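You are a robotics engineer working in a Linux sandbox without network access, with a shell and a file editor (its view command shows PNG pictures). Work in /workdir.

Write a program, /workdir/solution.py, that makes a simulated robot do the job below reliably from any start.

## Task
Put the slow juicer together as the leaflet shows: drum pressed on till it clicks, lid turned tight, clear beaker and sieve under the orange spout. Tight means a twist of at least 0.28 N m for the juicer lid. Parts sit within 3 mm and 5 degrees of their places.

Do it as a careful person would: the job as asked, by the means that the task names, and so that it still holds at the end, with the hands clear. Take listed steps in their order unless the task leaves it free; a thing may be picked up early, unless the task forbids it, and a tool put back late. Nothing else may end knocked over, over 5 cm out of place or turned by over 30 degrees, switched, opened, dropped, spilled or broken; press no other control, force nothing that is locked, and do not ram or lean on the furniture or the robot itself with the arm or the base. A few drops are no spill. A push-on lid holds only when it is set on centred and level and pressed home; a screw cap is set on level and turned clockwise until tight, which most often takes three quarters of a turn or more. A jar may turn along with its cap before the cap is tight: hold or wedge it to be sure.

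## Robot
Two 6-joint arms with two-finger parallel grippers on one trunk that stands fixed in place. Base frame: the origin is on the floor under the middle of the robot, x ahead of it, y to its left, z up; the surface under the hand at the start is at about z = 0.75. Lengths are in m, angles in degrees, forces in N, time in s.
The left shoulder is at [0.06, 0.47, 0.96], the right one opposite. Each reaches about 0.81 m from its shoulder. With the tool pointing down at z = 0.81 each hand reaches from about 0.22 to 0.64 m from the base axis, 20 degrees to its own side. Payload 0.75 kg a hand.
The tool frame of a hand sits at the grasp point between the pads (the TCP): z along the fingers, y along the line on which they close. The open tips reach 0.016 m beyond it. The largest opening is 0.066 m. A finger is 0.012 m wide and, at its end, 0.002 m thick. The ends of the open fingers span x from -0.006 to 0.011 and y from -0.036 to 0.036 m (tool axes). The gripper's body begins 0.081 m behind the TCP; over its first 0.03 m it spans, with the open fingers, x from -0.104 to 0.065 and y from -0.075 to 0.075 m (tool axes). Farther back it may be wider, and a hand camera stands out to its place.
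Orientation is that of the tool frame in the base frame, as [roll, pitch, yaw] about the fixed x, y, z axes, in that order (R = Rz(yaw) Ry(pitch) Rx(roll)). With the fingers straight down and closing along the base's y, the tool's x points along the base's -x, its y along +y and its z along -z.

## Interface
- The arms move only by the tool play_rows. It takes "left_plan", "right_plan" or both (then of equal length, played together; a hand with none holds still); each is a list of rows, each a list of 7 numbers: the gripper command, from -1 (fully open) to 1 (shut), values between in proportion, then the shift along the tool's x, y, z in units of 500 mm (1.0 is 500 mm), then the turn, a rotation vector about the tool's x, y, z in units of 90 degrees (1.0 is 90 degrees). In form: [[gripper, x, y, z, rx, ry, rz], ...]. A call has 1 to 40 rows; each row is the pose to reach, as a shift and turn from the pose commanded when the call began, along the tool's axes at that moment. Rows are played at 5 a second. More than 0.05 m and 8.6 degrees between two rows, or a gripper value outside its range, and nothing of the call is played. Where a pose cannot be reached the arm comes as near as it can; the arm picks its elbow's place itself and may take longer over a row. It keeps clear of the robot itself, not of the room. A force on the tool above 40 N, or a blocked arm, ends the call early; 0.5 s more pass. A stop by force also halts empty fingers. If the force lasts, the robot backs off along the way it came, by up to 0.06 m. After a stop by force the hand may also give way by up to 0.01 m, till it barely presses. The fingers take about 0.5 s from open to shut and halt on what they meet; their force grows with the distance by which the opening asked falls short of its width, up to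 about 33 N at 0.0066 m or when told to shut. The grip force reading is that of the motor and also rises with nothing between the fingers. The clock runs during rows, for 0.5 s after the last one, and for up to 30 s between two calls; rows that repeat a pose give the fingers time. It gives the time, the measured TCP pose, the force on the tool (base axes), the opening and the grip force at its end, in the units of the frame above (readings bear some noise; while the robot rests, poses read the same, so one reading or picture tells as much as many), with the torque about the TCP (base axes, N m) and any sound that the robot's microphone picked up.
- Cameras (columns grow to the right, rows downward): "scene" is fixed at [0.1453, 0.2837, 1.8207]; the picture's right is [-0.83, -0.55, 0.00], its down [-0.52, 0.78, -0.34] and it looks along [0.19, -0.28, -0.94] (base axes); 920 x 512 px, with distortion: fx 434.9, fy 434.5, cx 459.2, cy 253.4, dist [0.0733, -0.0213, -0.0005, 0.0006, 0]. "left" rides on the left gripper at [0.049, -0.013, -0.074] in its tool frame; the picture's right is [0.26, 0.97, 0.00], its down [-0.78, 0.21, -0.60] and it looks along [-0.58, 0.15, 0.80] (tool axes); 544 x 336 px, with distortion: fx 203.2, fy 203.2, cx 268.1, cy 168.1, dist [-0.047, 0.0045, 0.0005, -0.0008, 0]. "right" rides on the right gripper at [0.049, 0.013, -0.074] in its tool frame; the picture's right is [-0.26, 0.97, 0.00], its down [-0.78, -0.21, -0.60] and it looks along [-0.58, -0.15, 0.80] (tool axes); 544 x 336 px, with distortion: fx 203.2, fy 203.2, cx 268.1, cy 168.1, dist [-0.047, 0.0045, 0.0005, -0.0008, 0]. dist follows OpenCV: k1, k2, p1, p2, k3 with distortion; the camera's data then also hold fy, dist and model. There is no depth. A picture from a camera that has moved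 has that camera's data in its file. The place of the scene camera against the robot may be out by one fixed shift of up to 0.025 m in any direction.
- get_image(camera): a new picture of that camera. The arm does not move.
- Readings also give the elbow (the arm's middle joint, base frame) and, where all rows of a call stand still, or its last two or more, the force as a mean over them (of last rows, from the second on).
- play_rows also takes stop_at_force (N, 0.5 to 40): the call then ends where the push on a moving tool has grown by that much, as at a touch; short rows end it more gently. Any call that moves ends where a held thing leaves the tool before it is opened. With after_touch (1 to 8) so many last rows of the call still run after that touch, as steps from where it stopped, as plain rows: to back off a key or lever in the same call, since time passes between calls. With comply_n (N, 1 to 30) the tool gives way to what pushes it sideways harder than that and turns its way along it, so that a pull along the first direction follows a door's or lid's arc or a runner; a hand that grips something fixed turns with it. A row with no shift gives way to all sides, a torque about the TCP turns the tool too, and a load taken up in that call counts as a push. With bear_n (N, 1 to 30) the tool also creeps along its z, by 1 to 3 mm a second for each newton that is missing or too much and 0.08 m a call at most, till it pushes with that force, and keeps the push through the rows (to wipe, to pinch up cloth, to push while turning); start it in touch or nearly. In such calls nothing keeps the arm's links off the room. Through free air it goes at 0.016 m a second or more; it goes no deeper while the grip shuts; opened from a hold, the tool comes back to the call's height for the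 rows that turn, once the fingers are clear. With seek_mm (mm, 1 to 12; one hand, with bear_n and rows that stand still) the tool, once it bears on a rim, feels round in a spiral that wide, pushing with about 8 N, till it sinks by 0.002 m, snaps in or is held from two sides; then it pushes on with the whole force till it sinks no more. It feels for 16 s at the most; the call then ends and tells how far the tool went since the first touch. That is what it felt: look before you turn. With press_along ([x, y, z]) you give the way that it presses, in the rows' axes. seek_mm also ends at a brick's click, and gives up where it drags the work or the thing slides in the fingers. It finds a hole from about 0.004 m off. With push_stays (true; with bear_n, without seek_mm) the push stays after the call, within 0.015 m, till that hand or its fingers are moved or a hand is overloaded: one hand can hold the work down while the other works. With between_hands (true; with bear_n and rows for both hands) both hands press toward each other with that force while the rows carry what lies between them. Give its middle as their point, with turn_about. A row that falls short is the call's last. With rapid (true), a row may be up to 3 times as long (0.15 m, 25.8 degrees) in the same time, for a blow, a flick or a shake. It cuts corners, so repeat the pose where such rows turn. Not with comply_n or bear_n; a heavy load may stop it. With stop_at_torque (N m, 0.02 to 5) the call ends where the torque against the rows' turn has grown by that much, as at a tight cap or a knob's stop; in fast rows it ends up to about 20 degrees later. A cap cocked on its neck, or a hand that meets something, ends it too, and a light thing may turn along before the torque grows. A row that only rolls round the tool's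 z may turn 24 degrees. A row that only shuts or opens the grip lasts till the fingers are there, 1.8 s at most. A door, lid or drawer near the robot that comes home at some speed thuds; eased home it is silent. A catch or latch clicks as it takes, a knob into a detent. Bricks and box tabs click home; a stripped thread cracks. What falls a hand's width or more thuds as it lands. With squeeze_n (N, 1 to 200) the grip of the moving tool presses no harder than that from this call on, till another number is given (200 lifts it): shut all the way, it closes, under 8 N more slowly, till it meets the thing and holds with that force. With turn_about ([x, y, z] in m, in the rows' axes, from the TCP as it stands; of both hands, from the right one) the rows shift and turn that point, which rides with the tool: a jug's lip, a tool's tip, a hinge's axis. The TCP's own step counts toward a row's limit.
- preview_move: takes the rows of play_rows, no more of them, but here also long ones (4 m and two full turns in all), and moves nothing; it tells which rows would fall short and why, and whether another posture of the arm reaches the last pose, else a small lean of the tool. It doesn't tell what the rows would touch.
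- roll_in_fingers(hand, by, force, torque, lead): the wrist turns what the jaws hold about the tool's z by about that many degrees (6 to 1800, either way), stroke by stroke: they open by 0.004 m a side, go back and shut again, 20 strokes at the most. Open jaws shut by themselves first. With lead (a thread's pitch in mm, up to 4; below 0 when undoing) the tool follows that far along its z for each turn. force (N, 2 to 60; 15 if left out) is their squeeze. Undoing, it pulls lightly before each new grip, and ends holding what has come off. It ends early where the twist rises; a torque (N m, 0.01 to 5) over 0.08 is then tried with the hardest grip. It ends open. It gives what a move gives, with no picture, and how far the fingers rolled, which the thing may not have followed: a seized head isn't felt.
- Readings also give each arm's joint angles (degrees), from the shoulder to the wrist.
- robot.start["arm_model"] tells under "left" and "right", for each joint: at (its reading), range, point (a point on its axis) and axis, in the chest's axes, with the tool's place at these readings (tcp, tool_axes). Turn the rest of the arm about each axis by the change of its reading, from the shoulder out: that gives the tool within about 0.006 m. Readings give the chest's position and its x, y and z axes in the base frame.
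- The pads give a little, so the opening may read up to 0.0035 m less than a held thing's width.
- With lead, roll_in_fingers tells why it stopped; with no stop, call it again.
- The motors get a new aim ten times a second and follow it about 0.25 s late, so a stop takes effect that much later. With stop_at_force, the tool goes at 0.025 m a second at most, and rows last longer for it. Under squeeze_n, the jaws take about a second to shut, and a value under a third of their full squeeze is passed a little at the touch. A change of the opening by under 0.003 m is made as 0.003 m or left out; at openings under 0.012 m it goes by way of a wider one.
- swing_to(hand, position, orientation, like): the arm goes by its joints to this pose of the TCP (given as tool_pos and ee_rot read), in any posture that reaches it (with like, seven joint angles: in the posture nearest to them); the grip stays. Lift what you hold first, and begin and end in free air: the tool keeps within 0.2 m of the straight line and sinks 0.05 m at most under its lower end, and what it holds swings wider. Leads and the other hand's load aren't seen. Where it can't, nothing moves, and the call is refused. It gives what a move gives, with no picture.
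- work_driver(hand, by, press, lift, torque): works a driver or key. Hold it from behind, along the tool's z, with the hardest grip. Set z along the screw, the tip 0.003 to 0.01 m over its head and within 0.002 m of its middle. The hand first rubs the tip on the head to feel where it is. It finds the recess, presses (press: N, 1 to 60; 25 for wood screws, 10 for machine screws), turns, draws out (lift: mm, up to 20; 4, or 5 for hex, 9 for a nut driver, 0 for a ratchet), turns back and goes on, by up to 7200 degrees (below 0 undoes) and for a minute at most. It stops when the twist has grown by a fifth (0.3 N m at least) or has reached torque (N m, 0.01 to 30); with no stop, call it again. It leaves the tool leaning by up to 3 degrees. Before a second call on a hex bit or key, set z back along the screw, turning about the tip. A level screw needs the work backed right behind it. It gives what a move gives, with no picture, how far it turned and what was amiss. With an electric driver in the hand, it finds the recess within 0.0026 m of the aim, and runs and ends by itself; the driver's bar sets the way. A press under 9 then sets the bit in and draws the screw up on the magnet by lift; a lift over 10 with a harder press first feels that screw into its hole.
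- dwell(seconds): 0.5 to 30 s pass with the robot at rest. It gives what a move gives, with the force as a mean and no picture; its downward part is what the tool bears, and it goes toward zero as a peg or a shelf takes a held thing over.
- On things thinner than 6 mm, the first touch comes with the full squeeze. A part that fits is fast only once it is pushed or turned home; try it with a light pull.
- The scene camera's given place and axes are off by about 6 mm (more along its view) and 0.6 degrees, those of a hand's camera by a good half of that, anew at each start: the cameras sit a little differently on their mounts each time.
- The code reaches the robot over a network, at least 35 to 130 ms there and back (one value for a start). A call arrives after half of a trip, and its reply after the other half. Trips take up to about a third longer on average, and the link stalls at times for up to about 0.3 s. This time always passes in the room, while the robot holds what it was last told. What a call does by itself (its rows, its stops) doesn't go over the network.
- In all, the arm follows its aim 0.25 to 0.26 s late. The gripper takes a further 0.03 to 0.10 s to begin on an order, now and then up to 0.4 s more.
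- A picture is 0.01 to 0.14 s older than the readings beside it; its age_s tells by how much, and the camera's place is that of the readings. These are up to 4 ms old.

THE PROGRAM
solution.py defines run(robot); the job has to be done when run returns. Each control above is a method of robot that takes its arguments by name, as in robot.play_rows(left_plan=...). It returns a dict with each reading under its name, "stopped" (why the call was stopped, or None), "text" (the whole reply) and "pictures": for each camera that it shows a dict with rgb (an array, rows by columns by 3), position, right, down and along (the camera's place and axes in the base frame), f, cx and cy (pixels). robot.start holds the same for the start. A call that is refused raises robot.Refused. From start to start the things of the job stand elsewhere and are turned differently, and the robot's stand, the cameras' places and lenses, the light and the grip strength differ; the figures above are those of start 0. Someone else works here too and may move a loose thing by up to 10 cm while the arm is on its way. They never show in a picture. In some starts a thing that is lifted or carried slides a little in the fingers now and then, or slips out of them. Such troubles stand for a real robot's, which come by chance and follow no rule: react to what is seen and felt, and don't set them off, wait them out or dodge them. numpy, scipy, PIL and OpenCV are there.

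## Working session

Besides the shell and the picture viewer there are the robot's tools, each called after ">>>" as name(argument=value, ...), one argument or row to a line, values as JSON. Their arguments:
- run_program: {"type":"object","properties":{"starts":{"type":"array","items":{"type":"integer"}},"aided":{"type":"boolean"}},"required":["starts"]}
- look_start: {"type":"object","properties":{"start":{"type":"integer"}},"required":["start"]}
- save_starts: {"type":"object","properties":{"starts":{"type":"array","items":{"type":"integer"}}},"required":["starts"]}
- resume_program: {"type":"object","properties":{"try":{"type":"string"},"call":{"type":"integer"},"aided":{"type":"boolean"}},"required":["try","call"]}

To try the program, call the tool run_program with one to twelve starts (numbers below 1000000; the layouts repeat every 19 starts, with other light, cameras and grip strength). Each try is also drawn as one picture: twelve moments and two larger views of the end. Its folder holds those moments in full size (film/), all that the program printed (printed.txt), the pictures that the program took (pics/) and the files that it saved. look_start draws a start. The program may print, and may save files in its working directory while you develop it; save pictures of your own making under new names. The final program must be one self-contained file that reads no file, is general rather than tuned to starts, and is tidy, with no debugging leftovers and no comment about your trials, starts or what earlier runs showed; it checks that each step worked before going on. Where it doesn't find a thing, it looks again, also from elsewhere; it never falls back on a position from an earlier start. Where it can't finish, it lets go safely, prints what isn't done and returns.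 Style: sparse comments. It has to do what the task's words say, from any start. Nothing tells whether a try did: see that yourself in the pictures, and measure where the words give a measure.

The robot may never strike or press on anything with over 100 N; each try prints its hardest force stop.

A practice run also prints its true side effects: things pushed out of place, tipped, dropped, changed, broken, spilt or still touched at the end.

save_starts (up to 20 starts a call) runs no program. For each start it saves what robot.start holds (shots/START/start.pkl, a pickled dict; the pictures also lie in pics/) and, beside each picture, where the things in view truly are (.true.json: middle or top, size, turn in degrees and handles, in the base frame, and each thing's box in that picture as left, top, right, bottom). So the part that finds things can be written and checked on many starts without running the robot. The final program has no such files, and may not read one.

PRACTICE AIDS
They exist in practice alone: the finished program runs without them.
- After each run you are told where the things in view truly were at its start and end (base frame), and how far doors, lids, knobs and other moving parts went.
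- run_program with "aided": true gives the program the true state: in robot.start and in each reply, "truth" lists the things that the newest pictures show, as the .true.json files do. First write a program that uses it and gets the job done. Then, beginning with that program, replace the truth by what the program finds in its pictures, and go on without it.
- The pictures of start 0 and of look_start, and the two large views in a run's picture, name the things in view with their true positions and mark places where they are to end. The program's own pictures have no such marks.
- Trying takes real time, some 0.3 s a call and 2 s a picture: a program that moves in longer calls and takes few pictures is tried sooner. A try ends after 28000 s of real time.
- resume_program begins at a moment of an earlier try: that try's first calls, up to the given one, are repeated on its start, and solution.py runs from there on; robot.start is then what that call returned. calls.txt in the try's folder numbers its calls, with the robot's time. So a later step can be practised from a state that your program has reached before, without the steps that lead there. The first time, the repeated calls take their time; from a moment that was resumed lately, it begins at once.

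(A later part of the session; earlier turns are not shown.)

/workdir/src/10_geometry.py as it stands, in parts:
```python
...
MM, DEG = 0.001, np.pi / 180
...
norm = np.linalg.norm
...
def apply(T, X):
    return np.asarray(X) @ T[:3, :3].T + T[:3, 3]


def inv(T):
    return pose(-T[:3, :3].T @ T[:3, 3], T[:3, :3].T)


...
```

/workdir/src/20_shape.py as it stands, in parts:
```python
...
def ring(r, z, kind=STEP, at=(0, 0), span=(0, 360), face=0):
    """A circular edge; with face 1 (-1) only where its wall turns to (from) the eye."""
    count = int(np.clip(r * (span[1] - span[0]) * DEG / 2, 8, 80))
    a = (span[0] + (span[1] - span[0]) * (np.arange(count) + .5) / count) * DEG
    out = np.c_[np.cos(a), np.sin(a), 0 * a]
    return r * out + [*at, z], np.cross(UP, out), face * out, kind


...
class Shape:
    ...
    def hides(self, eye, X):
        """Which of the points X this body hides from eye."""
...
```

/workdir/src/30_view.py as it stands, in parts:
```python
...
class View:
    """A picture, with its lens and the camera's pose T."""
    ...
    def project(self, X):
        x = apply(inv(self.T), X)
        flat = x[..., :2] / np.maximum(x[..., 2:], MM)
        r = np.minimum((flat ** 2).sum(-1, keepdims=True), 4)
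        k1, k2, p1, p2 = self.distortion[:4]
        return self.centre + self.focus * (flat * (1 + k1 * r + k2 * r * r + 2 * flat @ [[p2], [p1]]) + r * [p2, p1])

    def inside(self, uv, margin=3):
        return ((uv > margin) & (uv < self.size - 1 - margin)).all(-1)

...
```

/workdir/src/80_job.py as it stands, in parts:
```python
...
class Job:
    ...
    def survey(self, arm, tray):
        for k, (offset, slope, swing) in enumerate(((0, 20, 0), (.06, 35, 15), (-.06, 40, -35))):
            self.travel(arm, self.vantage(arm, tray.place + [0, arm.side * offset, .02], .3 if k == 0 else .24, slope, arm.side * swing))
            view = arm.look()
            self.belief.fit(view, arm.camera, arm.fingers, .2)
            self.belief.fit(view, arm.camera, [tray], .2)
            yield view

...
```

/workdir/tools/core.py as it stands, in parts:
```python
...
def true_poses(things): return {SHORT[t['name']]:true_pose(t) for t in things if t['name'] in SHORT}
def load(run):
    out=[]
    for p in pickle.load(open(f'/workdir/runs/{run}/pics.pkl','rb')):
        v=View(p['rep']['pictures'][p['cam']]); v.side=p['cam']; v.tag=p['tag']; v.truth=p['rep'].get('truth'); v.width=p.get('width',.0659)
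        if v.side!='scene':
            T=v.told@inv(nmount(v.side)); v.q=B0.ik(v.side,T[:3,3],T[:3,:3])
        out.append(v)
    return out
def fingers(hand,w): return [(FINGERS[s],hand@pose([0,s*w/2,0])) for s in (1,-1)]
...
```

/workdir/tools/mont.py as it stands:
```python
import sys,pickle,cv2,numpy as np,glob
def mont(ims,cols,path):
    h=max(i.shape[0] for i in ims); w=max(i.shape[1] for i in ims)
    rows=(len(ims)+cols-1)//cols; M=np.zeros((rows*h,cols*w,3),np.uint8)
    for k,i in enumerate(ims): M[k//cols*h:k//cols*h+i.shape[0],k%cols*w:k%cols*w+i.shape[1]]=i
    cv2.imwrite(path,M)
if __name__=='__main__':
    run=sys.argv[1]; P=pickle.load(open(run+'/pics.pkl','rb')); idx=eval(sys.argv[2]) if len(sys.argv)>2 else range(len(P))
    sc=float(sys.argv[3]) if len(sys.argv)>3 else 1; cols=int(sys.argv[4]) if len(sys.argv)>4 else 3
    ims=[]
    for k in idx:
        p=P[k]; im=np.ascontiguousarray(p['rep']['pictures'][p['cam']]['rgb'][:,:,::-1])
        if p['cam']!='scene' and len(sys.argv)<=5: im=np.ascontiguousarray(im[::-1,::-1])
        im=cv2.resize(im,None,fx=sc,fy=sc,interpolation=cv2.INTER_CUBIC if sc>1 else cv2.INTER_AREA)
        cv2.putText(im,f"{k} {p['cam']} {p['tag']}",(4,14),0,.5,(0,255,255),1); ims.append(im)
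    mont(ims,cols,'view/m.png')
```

>>> run_program(
  starts=[19,20,21,22,23,24,25,26,27,28],
  aided=true,
)

```text
start 19: the program ran to its end; ended at 32 s after 17 calls; force stops 0; side effects: none; picture: runs/017_start19/film.png
truly, at the start (base frame, m): slow juicer base middle [0.55, 0.055, 0.813], turned -90.0 degrees; green wiper cage middle [0.487, 0.29, 0.781], turned -90.0 degrees; clear juice beaker middle [0.376, 0.497, 0.786], turned -90.0 degrees; froth sieve middle [0.375, 0.403, 0.769], turned -90.0 degrees; orange seal middle [0.375, 0.321, 0.759], turned -90.0 degrees; cone strainer middle [0.484, -0.308, 0.786], turned -91.0 degrees; black pulp beaker middle [0.483, -0.402, 0.786], turned -91.0 degrees; brown auger middle [0.369, -0.189, 0.788], turned -91.0 degrees; cream feed cone middle [0.373, -0.282, 0.771], turned -91.0 degrees; black pusher middle [0.371, -0.376, 0.79], turned -91.0 degrees; juicing drum middle [0.488, 0.447, 0.779], turned -90.0 degrees; juicer lid middle [0.48, -0.198, 0.796], turned -91.0 degrees; right juicer tray middle [0.429, -0.291, 0.756], turned -91.0 degrees; bar spoon middle [0.575, -0.31, 0.754], turned 88.0 degrees
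truly, at the end (base frame, m): slow juicer base middle [0.55, 0.055, 0.813], turned -90.0 degrees; green wiper cage middle [0.487, 0.29, 0.781], turned -90.0 degrees; clear juice beaker middle [0.376, 0.497, 0.786], turned -90.0 degrees; froth sieve middle [0.375, 0.403, 0.769], turned -90.0 degrees; orange seal middle [0.375, 0.321, 0.759], turned -90.0 degrees; cone strainer middle [0.484, -0.308, 0.786], turned -91.0 degrees; black pulp beaker middle [0.483, -0.402, 0.786], turned -91.0 degrees; brown auger middle [0.369, -0.189, 0.788], turned -91.0 degrees; cream feed cone middle [0.373, -0.282, 0.771], turned -91.0 degrees; black pusher middle [0.371, -0.376, 0.79], turned -91.0 degrees; juicing drum middle [0.488, 0.447, 0.779], turned -90.0 degrees; juicer lid middle [0.48, -0.198, 0.796], turned -91.0 degrees; left juicer tray middle [0.433, 0.392, 0.756], turned -90.0 degrees; right juicer tray middle [0.429, -0.291, 0.756], turned -91.0 degrees; paper straw middle [0.595, 0.68, 0.858], turned 145.0 degrees; paper straw middle [0.623, 0.631, 0.858], turned -84.0 degrees
left 0 [(107, np.float64(0.884002710949055)), (107, np.float64(0.6543123438916286))] [(107, np.float64(0.6058092680922621))]
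left 1 [(108, np.float64(0.7824818102050566)), (107, np.float64(0.8564679255740633))] [(113, np.float64(0.5931455942361783))]
left 2 [(108, np.float64(0.9079994558358607)), (108, np.float64(0.8389741509853174))] [(112, np.float64(0.6796446293013221))]
right 0 [(108, np.float64(0.870316312205617)), (108, np.float64(0.8730951689004383))] [(124, np.float64(0.4676500056682511))]
right 1 [(107, np.float64(0.8716019045848236)), (109, np.float64(0.658789373052431))] [(103, np.float64(0.3778256545455506))]
right 2 [(108, np.float64(0.7237215856799557)), (109, np.float64(0.7718021124742422))] [(103, np.float64(0.35510664475208387))]

start 20: the program ran to its end; ended at 33 s after 17 calls; force stops 0; side effects: none; picture: runs/017_start20/film.png
truly, at the start (base frame, m): slow juicer base middle [0.6, 0.055, 0.813], turned -90.0 degrees; green wiper cage middle [0.549, 0.258, 0.781], turned -90.0 degrees; clear juice beaker middle [0.437, 0.464, 0.786], turned -90.0 degrees; froth sieve middle [0.437, 0.37, 0.769], turned -90.0 degrees; orange seal middle [0.437, 0.288, 0.759], turned -90.0 degrees; cone strainer middle [0.531, -0.292, 0.786], turned -91.0 degrees; black pulp beaker middle [0.531, -0.386, 0.786], turned -91.0 degrees; brown auger middle [0.414, -0.175, 0.788], turned -91.0 degrees; cream feed cone middle [0.42, -0.267, 0.771], turned -91.0 degrees; black pusher middle [0.419, -0.361, 0.79], turned -91.0 degrees; juicing drum middle [0.549, 0.415, 0.779], turned -90.0 degrees; juicer lid middle [0.526, -0.182, 0.796], turned -91.0 degrees; right juicer tray middle [0.475, -0.275, 0.756], turned -91.0 degrees; bar spoon middle [0.625, -0.31, 0.754], turned 88.0 degrees; blue ice cream ball middle [0.713, -0.22, 0.779], turned -10.0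 degrees
truly, at the end (base frame, m): slow juicer base middle [0.6, 0.055, 0.813], turned -90.0 degrees; green wiper cage middle [0.549, 0.258, 0.781], turned -90.0 degrees; clear juice beaker middle [0.437, 0.464, 0.786], turned -90.0 degrees; froth sieve middle [0.437, 0.37, 0.769], turned -90.0 degrees; orange seal middle [0.437, 0.288, 0.759], turned -90.0 degrees; cone strainer middle [0.531, -0.292, 0.786], turned -91.0 degrees; black pulp beaker middle [0.531, -0.386, 0.786], turned -91.0 degrees; brown auger middle [0.414, -0.175, 0.788], turned -91.0 degrees; cream feed cone middle [0.42, -0.267, 0.771], turned -91.0 degrees; black pusher middle [0.419, -0.361, 0.79], turned -91.0 degrees; juicing drum middle [0.549, 0.415, 0.779], turned -90.0 degrees; juicer lid middle [0.526, -0.182, 0.796], turned -91.0 degrees; left juicer tray middle [0.495, 0.36, 0.756], turned -90.0 degrees
left 0 [(109, np.float64(0.8129161753421218)), (107, np.float64(0.6122428766487403))] [(111, np.float64(0.5230743548464989))]
left 1 [(109, np.float64(0.832957426057096)), (107, np.float64(0.8056109642074684))] [(112, np.float64(0.5074823649667551))]
left 2 [(109, np.float64(0.8269444236681817)), (107, np.float64(0.8161112875386937))] [(113, np.float64(0.6096015747481999))]
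right 0 [(109, np.float64(0.9406828298700782)), (109, np.float64(0.9528680019943836))] [(124, np.float64(0.46639935431502166))]
right 1 [(109, np.float64(0.8842000224079952)), (109, np.float64(0.7570480089923222))] [(103, np.float64(0.38702657893081577))]
right 2 [(109, np.float64(0.8164589647194805)), (109, np.float64(0.8829169180751455))] [(104, np.float64(0.3780368931216168))]

start 21: the program ran to its end; ended at 34 s after 17 calls; force stops 0; side effects: none; picture: runs/017_start21/film.png
truly, at the start (base frame, m): slow juicer base middle [0.55, 0.005, 0.813], turned -90.0 degrees; green wiper cage middle [0.483, 0.223, 0.781], turned -92.0 degrees; clear juice beaker middle [0.38, 0.434, 0.786], turned -92.0 degrees; froth sieve middle [0.376, 0.34, 0.769], turned -92.0 degrees; orange seal middle [0.372, 0.258, 0.759], turned -92.0 degrees; cone strainer middle [0.489, -0.337, 0.786], turned -93.0 degrees; black pulp beaker middle [0.484, -0.431, 0.786], turned -93.0 degrees; brown auger middle [0.378, -0.214, 0.788], turned -93.0 degrees; cream feed cone middle [0.379, -0.307, 0.771], turned -93.0 degrees; black pusher middle [0.373, -0.4, 0.79], turned -93.0 degrees; juicing drum middle [0.49, 0.38, 0.779], turned -92.0 degrees; juicer lid middle [0.49, -0.227, 0.796], turned -93.0 degrees; left juicer tray middle [0.433, 0.327, 0.756], turned -92.0 degrees; right juicer tray middle [0.434, -0.318, 0.756], turned -93.0 degrees; juicer leaflet middle [0.755, 0.005, 0.883], turned -90.0 degrees
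truly, at the end (base frame, m): slow juicer base middle [0.55, 0.005, 0.813], turned -90.0 degrees; green wiper cage middle [0.483, 0.223, 0.781], turned -92.0 degrees; clear juice beaker middle [0.38, 0.434, 0.786], turned -92.0 degrees; froth sieve middle [0.376, 0.34, 0.769], turned -92.0 degrees; orange seal middle [0.372, 0.258, 0.759], turned -92.0 degrees; cone strainer middle [0.489, -0.337, 0.786], turned -93.0 degrees; black pulp beaker middle [0.484, -0.431, 0.786], turned -93.0 degrees; brown auger middle [0.378, -0.214, 0.788], turned -93.0 degrees; cream feed cone middle [0.379, -0.307, 0.771], turned -93.0 degrees; black pusher middle [0.373, -0.4, 0.79], turned -93.0 degrees; juicing drum middle [0.49, 0.38, 0.779], turned -92.0 degrees; juicer lid middle [0.49, -0.227, 0.796], turned -93.0 degrees; left juicer tray middle [0.433, 0.327, 0.756], turned -92.0 degrees; paper straw middle [0.595, 0.63, 0.858], turned 145.0 degrees; right juicer tray middle [0.434, -0.318, 0.756], turned -93.0 degrees; paper straw middle [0.602, 0.636, 0.858], turned 134.0 degrees
left 0 [(108, np.float64(0.9181592324203969)), (107, np.float64(0.635815244001007))] [(117, np.float64(0.625942463103306))]
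left 1 [(108, np.float64(0.8627739704003665)), (107, np.float64(0.6203180869133766))] [(110, np.float64(0.61719061597817))]
left 2 [(108, np.float64(0.9078209399977206)), (107, np.float64(0.8324046974836061))] [(109, np.float64(0.6842917787351628))]
right 0 [(106, np.float64(0.6886812658059485)), (107, np.float64(0.9685862527214734))] [(128, np.float64(0.5033277312308391))]
right 1 [(106, np.float64(0.8647583057492391)), (108, np.float64(0.8583684233960909))] [(102, np.float64(0.37903172801380225))]
right 2 [(106, np.float64(0.9235290376579947)), (108, np.float64(0.8602285445767056))] [(105, np.float64(0.3693250199954839))]

start 22: the program ran to its end; ended at 34 s after 17 calls; force stops 0; side effects: none; picture: runs/017_start22/film.png
truly, at the start (base frame, m): slow juicer base middle [0.5, 0.005, 0.813], turned -90.0 degrees; green wiper cage middle [0.449, 0.208, 0.781], turned -90.0 degrees; clear juice beaker middle [0.337, 0.414, 0.786], turned -90.0 degrees; froth sieve middle [0.337, 0.32, 0.769], turned -90.0 degrees; orange seal middle [0.337, 0.238, 0.759], turned -90.0 degrees; cone strainer middle [0.441, -0.321, 0.786], turned -88.0 degrees; black pulp beaker middle [0.445, -0.415, 0.786], turned -88.0 degrees; brown auger middle [0.319, -0.21, 0.788], turned -88.0 degrees; cream feed cone middle [0.328, -0.301, 0.771], turned -88.0 degrees; black pusher middle [0.332, -0.395, 0.79], turned -88.0 degrees; juicing drum middle [0.449, 0.365, 0.779], turned -90.0 degrees; juicer lid middle [0.431, -0.211, 0.796], turned -88.0 degrees; right juicer tray middle [0.385, -0.307, 0.756], turned -88.0 degrees; bar spoon middle [0.525, -0.36, 0.754], turned 88.0 degrees; blue ice cream ball middle [0.613, -0.27, 0.779], turned -10.0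 degrees; left juicer tray middle [0.395, 0.31, 0.756], turned -90.0 degrees
truly, at the end (base frame, m): slow juicer base middle [0.5, 0.005, 0.813], turned -90.0 degrees; green wiper cage middle [0.449, 0.208, 0.781], turned -90.0 degrees; clear juice beaker middle [0.337, 0.414, 0.786], turned -90.0 degrees; froth sieve middle [0.337, 0.32, 0.769], turned -90.0 degrees; orange seal middle [0.337, 0.238, 0.759], turned -90.0 degrees; cone strainer middle [0.441, -0.321, 0.786], turned -88.0 degrees; black pulp beaker middle [0.445, -0.415, 0.786], turned -88.0 degrees; brown auger middle [0.319, -0.21, 0.788], turned -88.0 degrees; cream feed cone middle [0.328, -0.301, 0.771], turned -88.0 degrees; black pusher middle [0.332, -0.395, 0.79], turned -88.0 degrees; juicing drum middle [0.449, 0.365, 0.779], turned -90.0 degrees; juicer lid middle [0.431, -0.211, 0.796], turned -88.0 degrees; paper straw middle [0.545, 0.63, 0.858], turned 145.0 degrees; paper straw middle [0.552, 0.636, 0.858], turned 134.0 degrees; paper straw middle [0.573, 0.581, 0.858], turned -84.0 degrees; paper straw middle [0.585, 0.585, 0.858], turned -50.0 degrees
left 0 [(108, np.float64(0.7968577676444908)), (107, np.float64(0.6820568487887266))] [(119, np.float64(0.5582277414132639))]
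left 1 [(108, np.float64(0.8166777568276518)), (107, np.float64(0.6815426324365351))] [(98, np.float64(0.5452519276287051))]
left 2 [(108, np.float64(0.8549289487390422)), (107, np.float64(0.8388239463739349))] [(102, np.float64(0.5939563177533386))]
right 0 [(106, np.float64(0.6004806661661656)), (107, np.float64(0.9064039222299418))] [(132, np.float64(0.44135135334790326))]
right 1 [(107, np.float64(0.7649255722158418)), (107, np.float64(0.7782720906703083))] [(98, np.float64(0.4085113420779668))]
right 2 [(107, np.float64(0.8501902554843394)), (108, np.float64(0.8383455956224916))] [(98, np.float64(0.36684353220772276))]

start 23: the program ran to its end; ended at 33 s after 17 calls; force stops 0; side effects: none; picture: runs/017_start23/film.png
truly, at the start (base frame, m): slow juicer base middle [0.5, 0.005, 0.813], turned -90.0 degrees; green wiper cage middle [0.443, 0.236, 0.781], turned -89.0 degrees; clear juice beaker middle [0.329, 0.44, 0.786], turned -89.0 degrees; froth sieve middle [0.33, 0.346, 0.769], turned -89.0 degrees; orange seal middle [0.331, 0.264, 0.759], turned -89.0 degrees; cone strainer middle [0.451, -0.316, 0.786], turned -90.0 degrees; black pulp beaker middle [0.451, -0.41, 0.786], turned -90.0 degrees; brown auger middle [0.333, -0.2, 0.788], turned -90.0 degrees; cream feed cone middle [0.339, -0.292, 0.771], turned -90.0 degrees; black pusher middle [0.339, -0.386, 0.79], turned -90.0 degrees; juicing drum middle [0.441, 0.393, 0.779], turned -89.0 degrees; juicer lid middle [0.445, -0.206, 0.796], turned -90.0 degrees; right juicer tray middle [0.395, -0.3, 0.756], turned -90.0 degrees; bar spoon middle [0.525, -0.36, 0.754], turned 88.0 degrees; blue ice cream ball middle [0.613, -0.27, 0.779], turned -10.0 degrees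; green ice cream ball middle [0.631, -0.238, 0.779], turned -50.0 degrees
truly, at the end (base frame, m): slow juicer base middle [0.5, 0.005, 0.813], turned -90.0 degrees; green wiper cage middle [0.443, 0.236, 0.781], turned -89.0 degrees; clear juice beaker middle [0.329, 0.44, 0.786], turned -89.0 degrees; froth sieve middle [0.33, 0.346, 0.769], turned -89.0 degrees; orange seal middle [0.331, 0.264, 0.759], turned -89.0 degrees; cone strainer middle [0.451, -0.316, 0.786], turned -90.0 degrees; black pulp beaker middle [0.451, -0.41, 0.786], turned -90.0 degrees; brown auger middle [0.333, -0.2, 0.788], turned -90.0 degrees; cream feed cone middle [0.339, -0.292, 0.771], turned -90.0 degrees; black pusher middle [0.339, -0.386, 0.79], turned -90.0 degrees; juicing drum middle [0.441, 0.393, 0.779], turned -89.0 degrees; juicer lid middle [0.445, -0.206, 0.796], turned -90.0 degrees; paper straw middle [0.545, 0.63, 0.858], turned 145.0 degrees; paper straw middle [0.552, 0.636, 0.858], turned 134.0 degrees; paper straw middle [0.573, 0.581, 0.858], turned -84.0 degrees; left juicer tray middle [0.388, 0.337, 0.756], turned -89.0 degrees
left 0 [(106, np.float64(0.7741954377361197)), (106, np.float64(0.6814104602440709))] [(122, np.float64(0.5278553260045096))]
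left 1 [(106, np.float64(0.8705751835464154)), (106, np.float64(0.7964006505994758))] [(105, np.float64(0.5792098253374963))]
left 2 [(106, np.float64(0.8923026479368318)), (107, np.float64(0.8418651756083891))] [(103, np.float64(0.6270596475515986))]
right 0 [(109, np.float64(0.8767551474459394)), (109, np.float64(0.9300553144934252))] [(143, np.float64(0.5134396652299523))]
right 1 [(108, np.float64(0.8672770794390418)), (109, np.float64(0.6994066626198026))] [(102, np.float64(0.3755844591200801))]
right 2 [(108, np.float64(0.7275345682270263)), (109, np.float64(0.8253361690779307))] [(103, np.float64(0.37279720585549037))]

start 24: the program ran to its end; ended at 33 s after 17 calls; force stops 0; side effects: none; picture: runs/017_start24/film.png
truly, at the start (base frame, m): slow juicer base middle [0.55, 0.005, 0.813], turned -90.0 degrees; green wiper cage middle [0.499, 0.208, 0.781], turned -90.0 degrees; clear juice beaker middle [0.387, 0.414, 0.786], turned -90.0 degrees; froth sieve middle [0.387, 0.32, 0.769], turned -90.0 degrees; orange seal middle [0.387, 0.238, 0.759], turned -90.0 degrees; cone strainer middle [0.496, -0.321, 0.786], turned -90.0 degrees; black pulp beaker middle [0.496, -0.415, 0.786], turned -90.0 degrees; brown auger middle [0.378, -0.205, 0.788], turned -90.0 degrees; cream feed cone middle [0.384, -0.297, 0.771], turned -90.0 degrees; black pusher middle [0.384, -0.391, 0.79], turned -90.0 degrees; juicing drum middle [0.499, 0.365, 0.779], turned -90.0 degrees; juicer lid middle [0.49, -0.211, 0.796], turned -90.0 degrees; right juicer tray middle [0.44, -0.305, 0.756], turned -90.0 degrees; bar spoon middle [0.575, -0.36, 0.754], turned 88.0 degrees; blue ice cream ball middle [0.663, -0.27, 0.779], turned -10.0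 degrees; left juicer tray middle [0.445, 0.31, 0.756], turned -90.0 degrees
truly, at the end (base frame, m): slow juicer base middle [0.55, 0.005, 0.813], turned -90.0 degrees; green wiper cage middle [0.499, 0.208, 0.781], turned -90.0 degrees; clear juice beaker middle [0.387, 0.414, 0.786], turned -90.0 degrees; froth sieve middle [0.387, 0.32, 0.769], turned -90.0 degrees; orange seal middle [0.387, 0.238, 0.759], turned -90.0 degrees; cone strainer middle [0.496, -0.321, 0.786], turned -90.0 degrees; black pulp beaker middle [0.496, -0.415, 0.786], turned -90.0 degrees; brown auger middle [0.378, -0.205, 0.788], turned -90.0 degrees; cream feed cone middle [0.384, -0.297, 0.771], turned -90.0 degrees; black pusher middle [0.384, -0.391, 0.79], turned -90.0 degrees; juicing drum middle [0.499, 0.365, 0.779], turned -90.0 degrees; juicer lid middle [0.49, -0.211, 0.796], turned -90.0 degrees; paper straw middle [0.595, 0.63, 0.858], turned 145.0 degrees; left juicer tray middle [0.445, 0.31, 0.756], turned -90.0 degrees; right juicer tray middle [0.44, -0.305, 0.756], turned -90.0 degrees; paper straw middle [0.602, 0.636, 0.858], turned 134.0 degrees
left 0 [(108, np.float64(0.794579220873068)), (108, np.float64(0.5608055338753544))] [(110, np.float64(0.6136621033851297))]
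left 1 [(108, np.float64(0.7992789389361755)), (108, np.float64(0.6701410647836125))] [(109, np.float64(0.603750230298357))]
left 2 [(108, np.float64(0.8889134102433189)), (106, np.float64(0.8582480643580619))] [(106, np.float64(0.6803274503869364))]
right 0 [(106, np.float64(0.6631559849503114)), (108, np.float64(0.9533777051341978))] [(127, np.float64(0.46743944789613306))]
right 1 [(106, np.float64(0.8635284117644153)), (109, np.float64(0.845750117505923))] [(106, np.float64(0.3777598207263478))]
right 2 [(107, np.float64(0.8915285486647061)), (109, np.float64(0.8421800543890791))] [(102, np.float64(0.39348506229252156))]

start 25: the program ran to its end; ended at 32 s after 17 calls; force stops 0; side effects: none; picture: runs/017_start25/film.png
truly, at the start (base frame, m): slow juicer base middle [0.6, -0.045, 0.813], turned -90.0 degrees; green wiper cage middle [0.531, 0.167, 0.781], turned -92.0 degrees; clear juice beaker middle [0.427, 0.378, 0.786], turned -92.0 degrees; froth sieve middle [0.424, 0.284, 0.769], turned -92.0 degrees; orange seal middle [0.42, 0.202, 0.759], turned -92.0 degrees; cone strainer middle [0.54, -0.367, 0.786], turned -87.0 degrees; black pulp beaker middle [0.545, -0.461, 0.786], turned -87.0 degrees; brown auger middle [0.417, -0.257, 0.788], turned -87.0 degrees; cream feed cone middle [0.427, -0.349, 0.771], turned -87.0 degrees; black pusher middle [0.432, -0.443, 0.79], turned -87.0 degrees; juicing drum middle [0.537, 0.324, 0.779], turned -92.0 degrees; juicer lid middle [0.529, -0.258, 0.796], turned -87.0 degrees; right juicer tray middle [0.484, -0.354, 0.756], turned -87.0 degrees; bar spoon middle [0.625, -0.41, 0.754], turned 88.0 degrees; left juicer tray middle [0.481, 0.271, 0.756], turned -92.0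 degrees; blue ice cream ball middle [0.713, -0.32, 0.779], turned -10.0 degrees
truly, at the end (base frame, m): slow juicer base middle [0.6, -0.045, 0.813], turned -90.0 degrees; green wiper cage middle [0.531, 0.167, 0.781], turned -92.0 degrees; clear juice beaker middle [0.427, 0.378, 0.786], turned -92.0 degrees; froth sieve middle [0.424, 0.284, 0.769], turned -92.0 degrees; orange seal middle [0.42, 0.202, 0.759], turned -92.0 degrees; cone strainer middle [0.54, -0.367, 0.786], turned -87.0 degrees; black pulp beaker middle [0.545, -0.461, 0.786], turned -87.0 degrees; brown auger middle [0.417, -0.257, 0.788], turned -87.0 degrees; cream feed cone middle [0.427, -0.349, 0.771], turned -87.0 degrees; black pusher middle [0.432, -0.443, 0.79], turned -87.0 degrees; juicing drum middle [0.537, 0.324, 0.779], turned -92.0 degrees; juicer lid middle [0.529, -0.258, 0.796], turned -87.0 degrees; right juicer tray middle [0.484, -0.354, 0.756], turned -87.0 degrees; paper straw middle [0.645, 0.58, 0.858], turned 145.0 degrees
left 0 [(108, np.float64(0.8362270140822923)), (104, np.float64(0.831102192658238))] [(136, np.float64(0.6622606211363881))]
left 1 [(108, np.float64(0.8336694624649014)), (104, np.float64(0.6661954837193981))] [(103, np.float64(0.6615262334204597))]
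left 2 [(108, np.float64(0.8877447708939964)), (104, np.float64(0.8737635286588428))] [(102, np.float64(0.7031281329583368))]
right 0 [(106, np.float64(0.6258717874844895)), (106, np.float64(0.9356255018900279))] [(103, np.float64(0.5197462892035823))]
right 1 [(106, np.float64(0.8539600677670215)), (105, np.float64(0.8595991304299592))] [(108, np.float64(0.3831171884321493))]
right 2 [(106, np.float64(0.8430367284344857)), (106, np.float64(0.8725542234521793))] [(113, np.float64(0.32305679304197177))]

start 26: the program ran to its end; ended at 33 s after 17 calls; force stops 0; side effects: none; picture: runs/017_start26/film.png
truly, at the start (base frame, m): slow juicer base middle [0.547, -0.097, 0.813], turned -90.0 degrees; green wiper cage middle [0.479, 0.129, 0.781], turned -94.0 degrees; clear juice beaker middle [0.381, 0.342, 0.786], turned -94.0 degrees; froth sieve middle [0.374, 0.248, 0.769], turned -94.0 degrees; orange seal middle [0.369, 0.167, 0.759], turned -94.0 degrees; cone strainer middle [0.492, -0.423, 0.786], turned -91.0 degrees; black pulp beaker middle [0.49, -0.517, 0.786], turned -91.0 degrees; brown auger middle [0.376, -0.305, 0.788], turned -91.0 degrees; cream feed cone middle [0.38, -0.397, 0.771], turned -91.0 degrees; black pusher middle [0.379, -0.491, 0.79], turned -91.0 degrees; juicing drum middle [0.489, 0.286, 0.779], turned -94.0 degrees; juicer lid middle [0.488, -0.313, 0.796], turned -91.0 degrees; right juicer tray middle [0.436, -0.406, 0.756], turned -91.0 degrees; bar spoon middle [0.575, -0.46, 0.754], turned 88.0 degrees; blue ice cream ball middle [0.663, -0.37, 0.779], turned -10.0 degrees; green ice cream ball middle [0.681, -0.338, 0.779], turned -50.0 degrees
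truly, at the end (base frame, m): slow juicer base middle [0.547, -0.097, 0.813], turned -90.0 degrees; green wiper cage middle [0.479, 0.129, 0.781], turned -94.0 degrees; clear juice beaker middle [0.381, 0.342, 0.786], turned -94.0 degrees; froth sieve middle [0.374, 0.248, 0.769], turned -94.0 degrees; orange seal middle [0.369, 0.167, 0.759], turned -94.0 degrees; cone strainer middle [0.492, -0.423, 0.786], turned -91.0 degrees; black pulp beaker middle [0.49, -0.517, 0.786], turned -91.0 degrees; brown auger middle [0.376, -0.305, 0.788], turned -91.0 degrees; cream feed cone middle [0.38, -0.397, 0.771], turned -91.0 degrees; black pusher middle [0.379, -0.491, 0.79], turned -91.0 degrees; juicing drum middle [0.489, 0.286, 0.779], turned -94.0 degrees; juicer lid middle [0.488, -0.313, 0.796], turned -91.0 degrees; right juicer tray middle [0.436, -0.406, 0.756], turned -91.0 degrees; paper straw middle [0.595, 0.53, 0.858], turned 145.0 degrees; paper straw middle [0.602, 0.536, 0.858], turned 134.0 degrees; paper straw middle [0.622, 0.481, 0.858], turned -84.0 degrees
left 0 [(108, np.float64(0.8188831909538659)), (109, np.float64(0.704895961980427))] [(136, np.float64(0.5708352695061324))]
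left 1 [(108, np.float64(0.8094130396732134)), (109, np.float64(0.7588131137475969))] [(98, np.float64(0.5763173659553124))]
left 2 [(108, np.float64(0.8097915349970803)), (109, np.float64(0.8020869478993168))] [(99, np.float64(0.6340720404193643))]
right 0 [(106, np.float64(0.8621880802569484)), (106, np.float64(0.9415006293601146))] [(107, np.float64(0.5904943991520425))]
right 1 [(106, np.float64(0.8117490851838705)), (107, np.float64(0.7393250016210212))] [(111, np.float64(0.3853868069277059))]
right 2 [(106, np.float64(0.7568656539241458)), (107, np.float64(0.7821990853948707))] [(115, np.float64(0.3362509179787518))]

start 27: the program ran to its end; ended at 34 s after 17 calls; force stops 0; side effects: none; picture: runs/017_start27/film.png
truly, at the start (base frame, m): slow juicer base middle [0.45, 0.005, 0.813], turned -90.0 degrees; green wiper cage middle [0.393, 0.227, 0.781], turned -88.0 degrees; clear juice beaker middle [0.274, 0.429, 0.786], turned -88.0 degrees; froth sieve middle [0.277, 0.335, 0.769], turned -88.0 degrees; orange seal middle [0.28, 0.253, 0.759], turned -88.0 degrees; cone strainer middle [0.401, -0.316, 0.786], turned -90.0 degrees; black pulp beaker middle [0.401, -0.41, 0.786], turned -90.0 degrees; brown auger middle [0.283, -0.2, 0.788], turned -90.0 degrees; cream feed cone middle [0.289, -0.292, 0.771], turned -90.0 degrees; black pusher middle [0.289, -0.386, 0.79], turned -90.0 degrees; juicing drum middle [0.388, 0.383, 0.779], turned -88.0 degrees; juicer lid middle [0.395, -0.206, 0.796], turned -90.0 degrees; right juicer tray middle [0.345, -0.3, 0.756], turned -90.0 degrees; bar spoon middle [0.475, -0.36, 0.754], turned 88.0 degrees; blue ice cream ball middle [0.563, -0.27, 0.779], turned -10.0 degrees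; green ice cream ball middle [0.581, -0.238, 0.779], turned -50.0 degrees
truly, at the end (base frame, m): slow juicer base middle [0.45, 0.005, 0.813], turned -90.0 degrees; green wiper cage middle [0.393, 0.227, 0.781], turned -88.0 degrees; clear juice beaker middle [0.274, 0.429, 0.786], turned -88.0 degrees; froth sieve middle [0.277, 0.335, 0.769], turned -88.0 degrees; orange seal middle [0.28, 0.253, 0.759], turned -88.0 degrees; cone strainer middle [0.401, -0.316, 0.786], turned -90.0 degrees; black pulp beaker middle [0.401, -0.41, 0.786], turned -90.0 degrees; brown auger middle [0.283, -0.2, 0.788], turned -90.0 degrees; cream feed cone middle [0.289, -0.292, 0.771], turned -90.0 degrees; black pusher middle [0.289, -0.386, 0.79], turned -90.0 degrees; juicing drum middle [0.388, 0.383, 0.779], turned -88.0 degrees; juicer lid middle [0.395, -0.206, 0.796], turned -90.0 degrees; paper straw middle [0.495, 0.63, 0.858], turned 145.0 degrees; paper straw middle [0.523, 0.581, 0.858], turned -84.0 degrees; paper straw middle [0.502, 0.636, 0.858], turned 134.0 degrees; paper straw middle [0.535, 0.585, 0.858], turned -50.0 degrees
left 0 [(104, np.float64(0.7993770795386183)), (102, np.float64(0.827314412018053))] [(131, np.float64(0.6880321505770992))]
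left 1 [(104, np.float64(0.9379061324354407)), (102, np.float64(0.7090407206199921))] [(111, np.float64(0.6920341285192264))]
left 2 [(105, np.float64(0.9267124483826973)), (102, np.float64(0.8216992244666185))] [(100, np.float64(0.7186464394609086))]
right 0 [(105, np.float64(0.6270863177189216)), (109, np.float64(0.9046435518939008))] [(135, np.float64(0.39001303408886767))]
right 1 [(105, np.float64(0.6738173918325856)), (109, np.float64(0.7998225860911657))] [(93, np.float64(0.3868931993817354))]
right 2 [(104, np.float64(0.7868838392552602)), (109, np.float64(0.7447498212887533))] [(94, np.float64(0.3278707813871429))]

start 28: the program ran to its end; ended at 33 s after 17 calls; force stops 0; side effects: none; picture: runs/017_start28/film.png
truly, at the start (base frame, m): slow juicer base middle [0.606, -0.046, 0.813], turned -88.0 degrees; green wiper cage middle [0.549, 0.158, 0.781], turned -90.0 degrees; clear juice beaker middle [0.437, 0.364, 0.786], turned -90.0 degrees; froth sieve middle [0.437, 0.27, 0.769], turned -90.0 degrees; orange seal middle [0.437, 0.188, 0.759], turned -90.0 degrees; cone strainer middle [0.533, -0.374, 0.786], turned -90.0 degrees; black pulp beaker middle [0.534, -0.468, 0.786], turned -90.0 degrees; brown auger middle [0.415, -0.259, 0.788], turned -90.0 degrees; cream feed cone middle [0.421, -0.351, 0.771], turned -90.0 degrees; black pusher middle [0.422, -0.445, 0.79], turned -90.0 degrees; juicing drum middle [0.549, 0.315, 0.779], turned -90.0 degrees; juicer lid middle [0.527, -0.264, 0.796], turned -90.0 degrees; right juicer tray middle [0.477, -0.359, 0.756], turned -90.0 degrees; bar spoon middle [0.625, -0.41, 0.754], turned 88.0 degrees; left juicer tray middle [0.495, 0.26, 0.756], turned -90.0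 degrees; blue ice cream ball middle [0.713, -0.32, 0.779], turned -10.0 degrees
truly, at the end (base frame, m): slow juicer base middle [0.606, -0.046, 0.813], turned -88.0 degrees; green wiper cage middle [0.549, 0.158, 0.781], turned -90.0 degrees; clear juice beaker middle [0.437, 0.364, 0.786], turned -90.0 degrees; froth sieve middle [0.437, 0.27, 0.769], turned -90.0 degrees; orange seal middle [0.437, 0.188, 0.759], turned -90.0 degrees; cone strainer middle [0.533, -0.374, 0.786], turned -90.0 degrees; black pulp beaker middle [0.534, -0.468, 0.786], turned -90.0 degrees; brown auger middle [0.415, -0.259, 0.788], turned -90.0 degrees; cream feed cone middle [0.421, -0.351, 0.771], turned -90.0 degrees; black pusher middle [0.422, -0.445, 0.79], turned -90.0 degrees; juicing drum middle [0.549, 0.315, 0.779], turned -90.0 degrees; juicer lid middle [0.527, -0.264, 0.796], turned -90.0 degrees; right juicer tray middle [0.477, -0.359, 0.756], turned -90.0 degrees
left 0 [(108, np.float64(0.85689702521895)), (104, np.float64(0.6507028134873303))] [(132, np.float64(0.5603402652391719))]
left 1 [(108, np.float64(0.8272511874241361)), (105, np.float64(0.5677767778047218))] [(95, np.float64(0.5597412523256965))]
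left 2 [(108, np.float64(0.8048164691288713)), (106, np.float64(0.8704922010024253))] [(98, np.float64(0.5907523812452035))]
right 0 [(108, np.float64(0.914087992109249)), (108, np.float64(0.9309459869737133))] [(123, np.float64(0.5383480839610333))]
right 1 [(108, np.float64(0.832000502677976)), (108, np.float64(0.7527254873039662))] [(118, np.float64(0.37981853835234003))]
right 2 [(109, np.float64(0.6901402588561841)), (108, np.float64(0.8679870752025809))] [(113, np.float64(0.34404047492994716))]
```

```bash
cd /workdir && cat > tools/s1.py <<'EOF'
from core import *
runs=sorted(glob.glob('/workdir/runs/017_*'))
ims=[]
for r in runs[:9]:
    out,truth=pickle.load(open(r+'/survey.pkl','rb')); ims.append(cv2.resize(np.asarray(out[0][1]['rgb'])[:,:,::-1],None,fx=.55,fy=.55,interpolation=cv2.INTER_AREA))
mont(ims,3,'/workdir/view/a.png')
ims=[]
for r in (runs[0],runs[7]):
    out,truth=pickle.load(open(r+'/survey.pkl','rb'))
    for o in out[1:]: ims.append(np.asarray(o[1]['rgb'])[::-1,::-1,::-1][90:])
mont(ims,3,'/workdir/view/b.png')
EOF
python3 tools/s1.py
```

```text
(no output)
```

View /workdir/view/a.png

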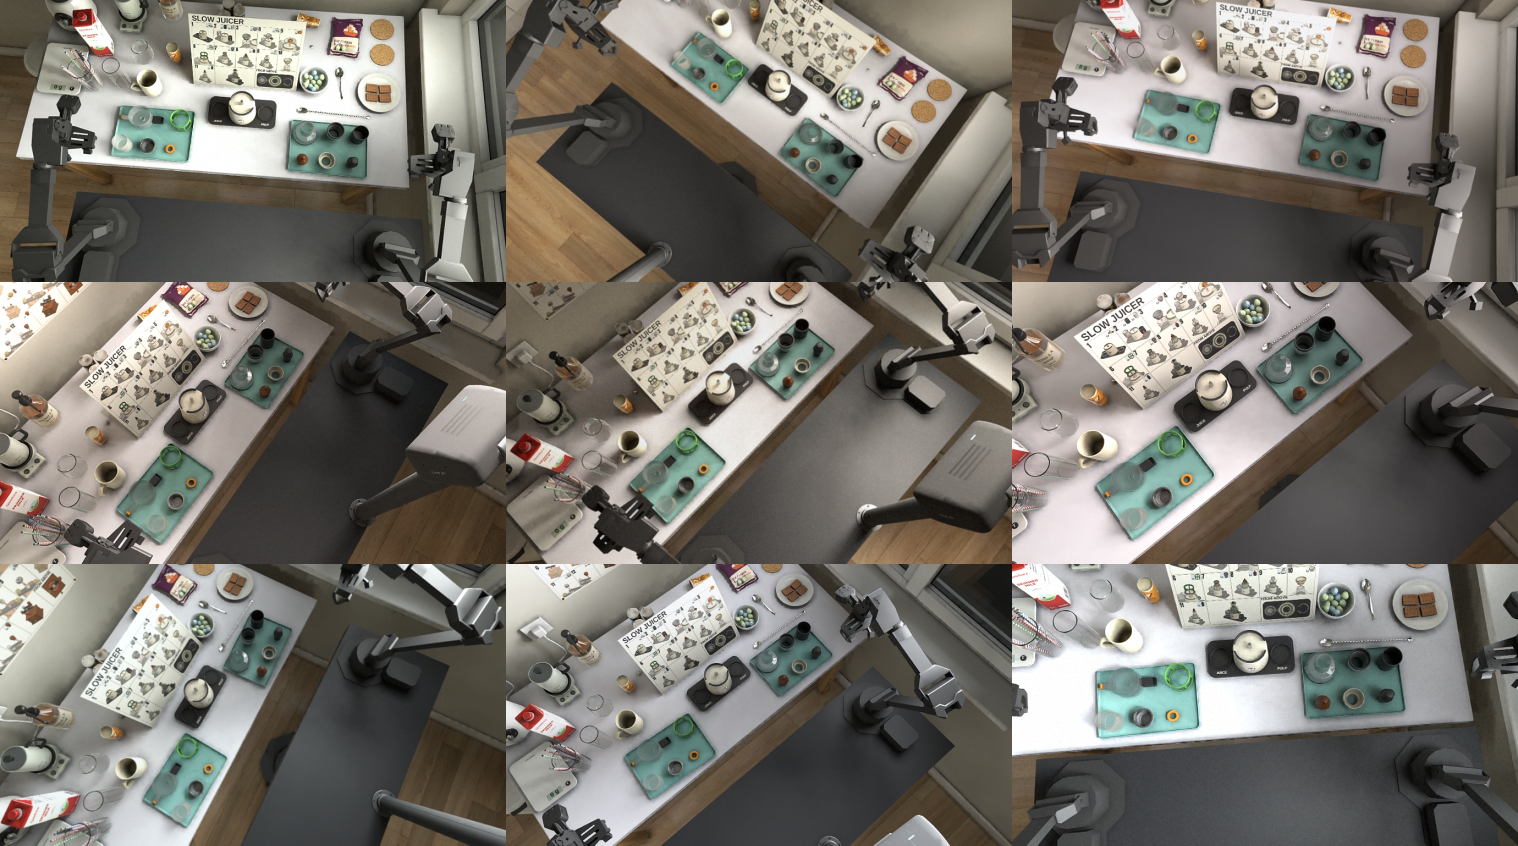

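View /workdir/view/b.png

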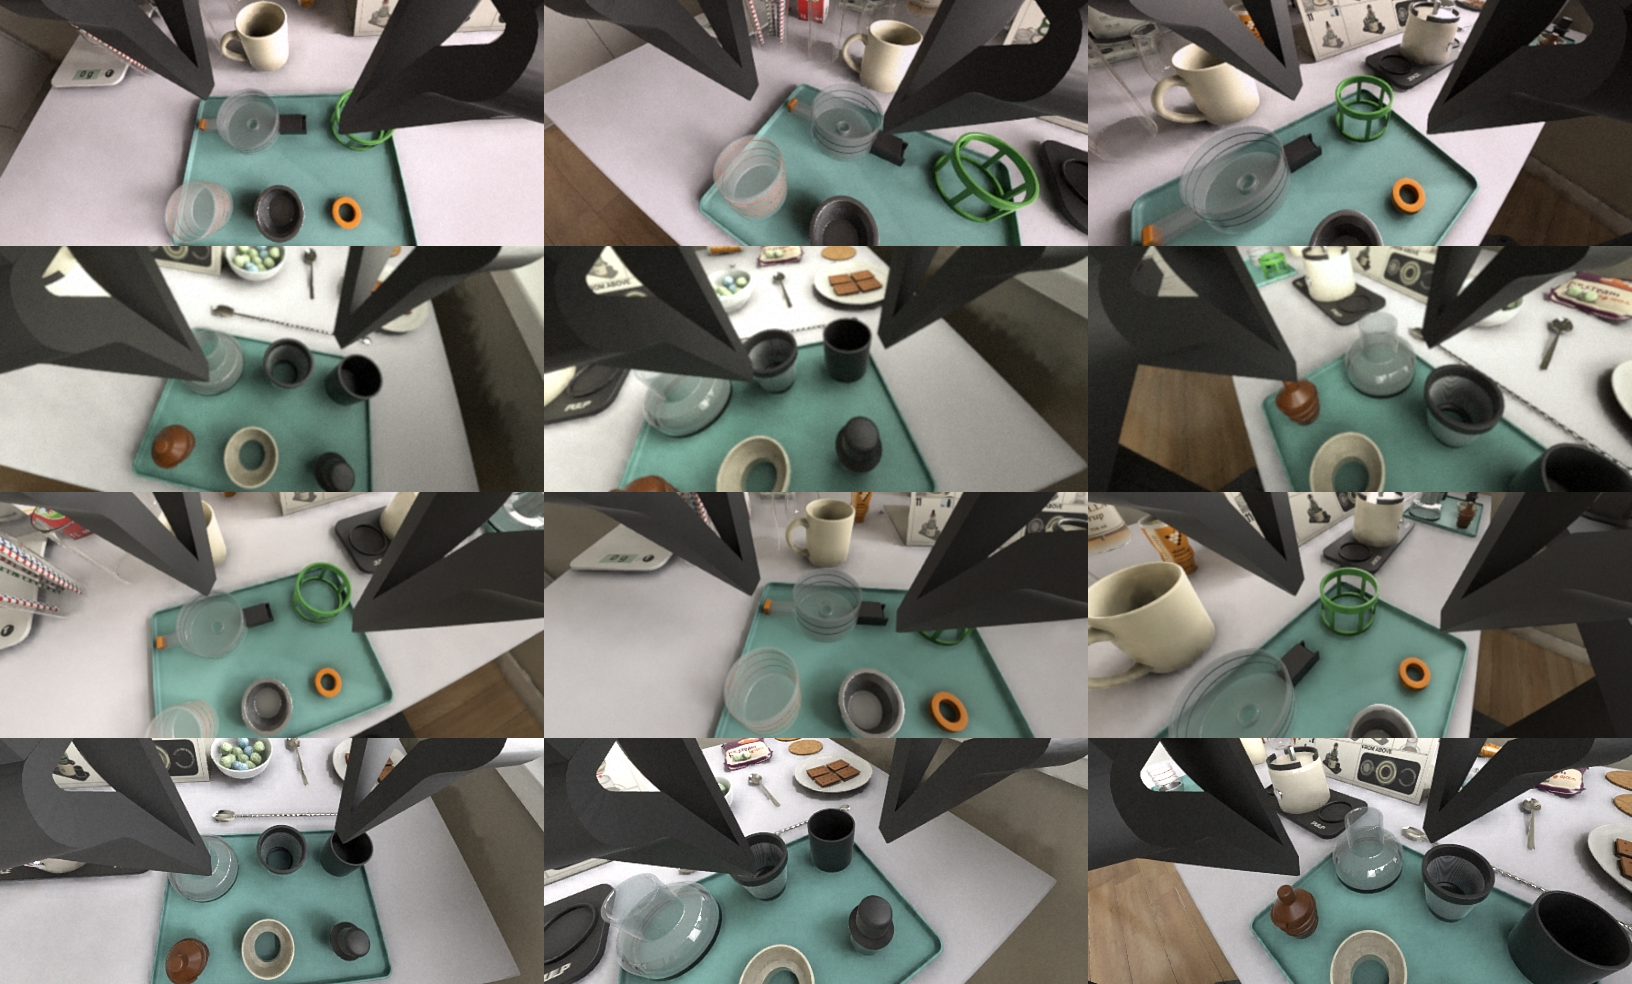

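```bash
cd /workdir && cat > tools/s2.py <<'EOF'
from core import *
NAMES = {'slow juicer base': 'base', 'green wiper cage': 'cage', 'clear juice beaker': 'clear beaker', 'froth sieve': 'sieve', 'orange seal': 'seal', 'cone strainer': 'strainer', 'black pulp beaker': 'black beaker', 'brown auger': 'auger', 'cream feed cone': 'feed cone', 'black pusher': 'pusher', 'juicing drum': 'drum', 'juicer lid': 'lid', 'left juicer tray': 'left tray', 'right juicer tray': 'right tray'}
def survey(r):
    out,truth=pickle.load(open(r+'/survey.pkl','rb')); P=true_poses(truth.values()); views=[]
    for o in out[1:]:
        key=o[0][0]+'tray'
        if key not in P: continue
        v=View(o[1]); v.T=P[key]@o[2]; v.side=o[0]; v.bodies=fingers(v.T@o[3],o[4]); views.append(v)
    s=View(out[0][1]); s.side='scene'; s.bodies=[]
    return s,views,P
def tints(v):
    rgb=cv2.GaussianBlur(v.rgb.astype(np.float32),(0,0),1)+8; L=rgb.sum(2); lo,hi=np.percentile(L,(80,95))
    white=np.median(rgb[(L>=lo)&(L<=hi)],axis=0)
    return np.log(rgb/white)@np.array([[1/3,1,-.5],[1/3,-1,-.5],[1/3,0,1]])
if __name__=='__main__':
  R=lambda r,z,at=(0,0):ring(r,z,at=at)[0]*MM
  PR={'black':[R(18,50)],'seal':[R(13.5,7)],'cage':[R(36,50)],'auger':[R(10,32)],'cone':[R(25,22)],'pusher':[R(9,40)],'strainer':[R(31,60)],'sieve':[R(26,24)],'clear':[R(18,40)],'lid':[R(30,25)],'drum':[R(28,25),R(6,10,(0,-62)),R(2,9,(0,81))],'base':[R(25,85),R(20,11,(0,100)),R(20,11,(0,-100))],'ltray':[R(10,4,(15,0))],'rtray':[R(5,4,(0,-50))]}
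  S={}
  for r in sorted(glob.glob('/workdir/runs/017_*')):
    s,views,P=survey(r)
    for v in views+[s]:
        t=tints(v)
        for k,prs in PR.items():
            if k not in P: continue
            if v is s and k not in('base','ltray','rtray'): continue
            if v is not s and k!='base' and norm(P[k][:2,3]-v.T[:2,3])>.3: continue
            for j,pr in enumerate(prs):
                X=apply(P[k],pr); uv=v.project(X); ok=v.inside(uv)
                for b,T in v.bodies: ok&=~b.hides(apply(inv(T),v.T[:3,3]),apply(inv(T),X))
                if ok.any(): S.setdefault((k,j,v is s),[]).append(t[tuple(uv[ok].round().astype(int).T[::-1])])
  for k,x in S.items():
    x=np.vstack(x); print(k,len(x),np.percentile(x,50,axis=0).round(2),np.percentile(x,10,axis=0).round(2),np.percentile(x,90,axis=0).round(2))
EOF
cd tools && python3 s2.py
```

```text
('seal', 0, False) 925 [-0.56  0.4  -0.92] [-0.87  0.34 -1.05] [-0.38  0.44 -0.79]
('cage', 0, False) 1814 [-1.01 -0.47 -0.32] [-1.37 -0.58 -0.42] [-0.46 -0.31 -0.18]
('sieve', 0, False) 1572 [-0.95 -0.   -0.04] [-1.4  -0.02 -0.07] [-0.51  0.02 -0.01]
('clear', 0, False) 1007 [-0.32 -0.14  0.03] [-0.43 -0.16 -0.  ] [-0.2  -0.06  0.05]
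('drum', 0, False) 2351 [-0.58 -0.15  0.04] [-0.73 -0.2   0.02] [-0.43 -0.1   0.07]
('drum', 1, False) 532 [-1.32  0.   -0.02] [-1.41 -0.02 -0.04] [-1.19  0.02  0.01]
('drum', 2, False) 168 [-0.73  0.38 -0.84] [-0.93  0.35 -0.96] [-0.57  0.41 -0.71]
('ltray', 0, False) 930 [-0.36 -0.31  0.11] [-0.5  -0.32  0.09] [-0.24 -0.29  0.14]
('base', 1, False) 1799 [-1.45  0.01 -0.05] [-1.91 -0.05 -0.12] [ 0.07  0.04 -0.01]
('base', 0, False) 1580 [-0.36  0.01 -0.06] [-1.04 -0.03 -0.14] [0.17 0.04 0.04]
('base', 2, False) 1857 [-0.9   0.01 -0.03] [-1.26 -0.02 -0.11] [-0.31  0.03  0.02]
('black', 0, False) 1398 [-2.6  -0.01  0.02] [-3.04 -0.06 -0.03] [-1.34  0.03  0.06]
('auger', 0, False) 636 [-1.04  0.36 -0.45] [-1.3   0.24 -0.64] [-0.69  0.45 -0.26]
('cone', 0, False) 1662 [-0.61  0.04 -0.14] [-0.89  0.02 -0.2 ] [-0.28  0.05 -0.11]
('pusher', 0, False) 550 [-1.32 -0.03  0.  ] [-1.63 -0.08 -0.04] [-0.88 -0.    0.04]
('strainer', 0, False) 2230 [-1.39 -0.04  0.02] [-1.78 -0.14 -0.01] [-1.03  0.01  0.06]
('lid', 0, False) 2097 [-0.46 -0.1   0.04] [-0.66 -0.14  0.02] [-0.21 -0.06  0.06]
('rtray', 0, False) 338 [-0.47 -0.31  0.12] [-0.56 -0.33  0.1 ] [-0.29 -0.3   0.15]
('base', 0, True) 780 [-0.06  0.02 -0.09] [-0.4 -0.  -0.1] [ 0.1   0.03 -0.02]
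('base', 1, True) 620 [-1.65  0.02 -0.05] [-1.93 -0.   -0.13] [-1.45  0.07 -0.02]
('base', 2, True) 620 [-1.1  0.   0. ] [-1.36 -0.01 -0.02] [-0.29  0.02  0.03]
('ltray', 0, True) 310 [-0.33 -0.31  0.12] [-0.49 -0.32  0.11] [-0.18 -0.3   0.14]
('rtray', 0, True) 150 [-0.63 -0.28  0.1 ] [-0.81 -0.3   0.1 ] [-0.44 -0.27  0.12]
```

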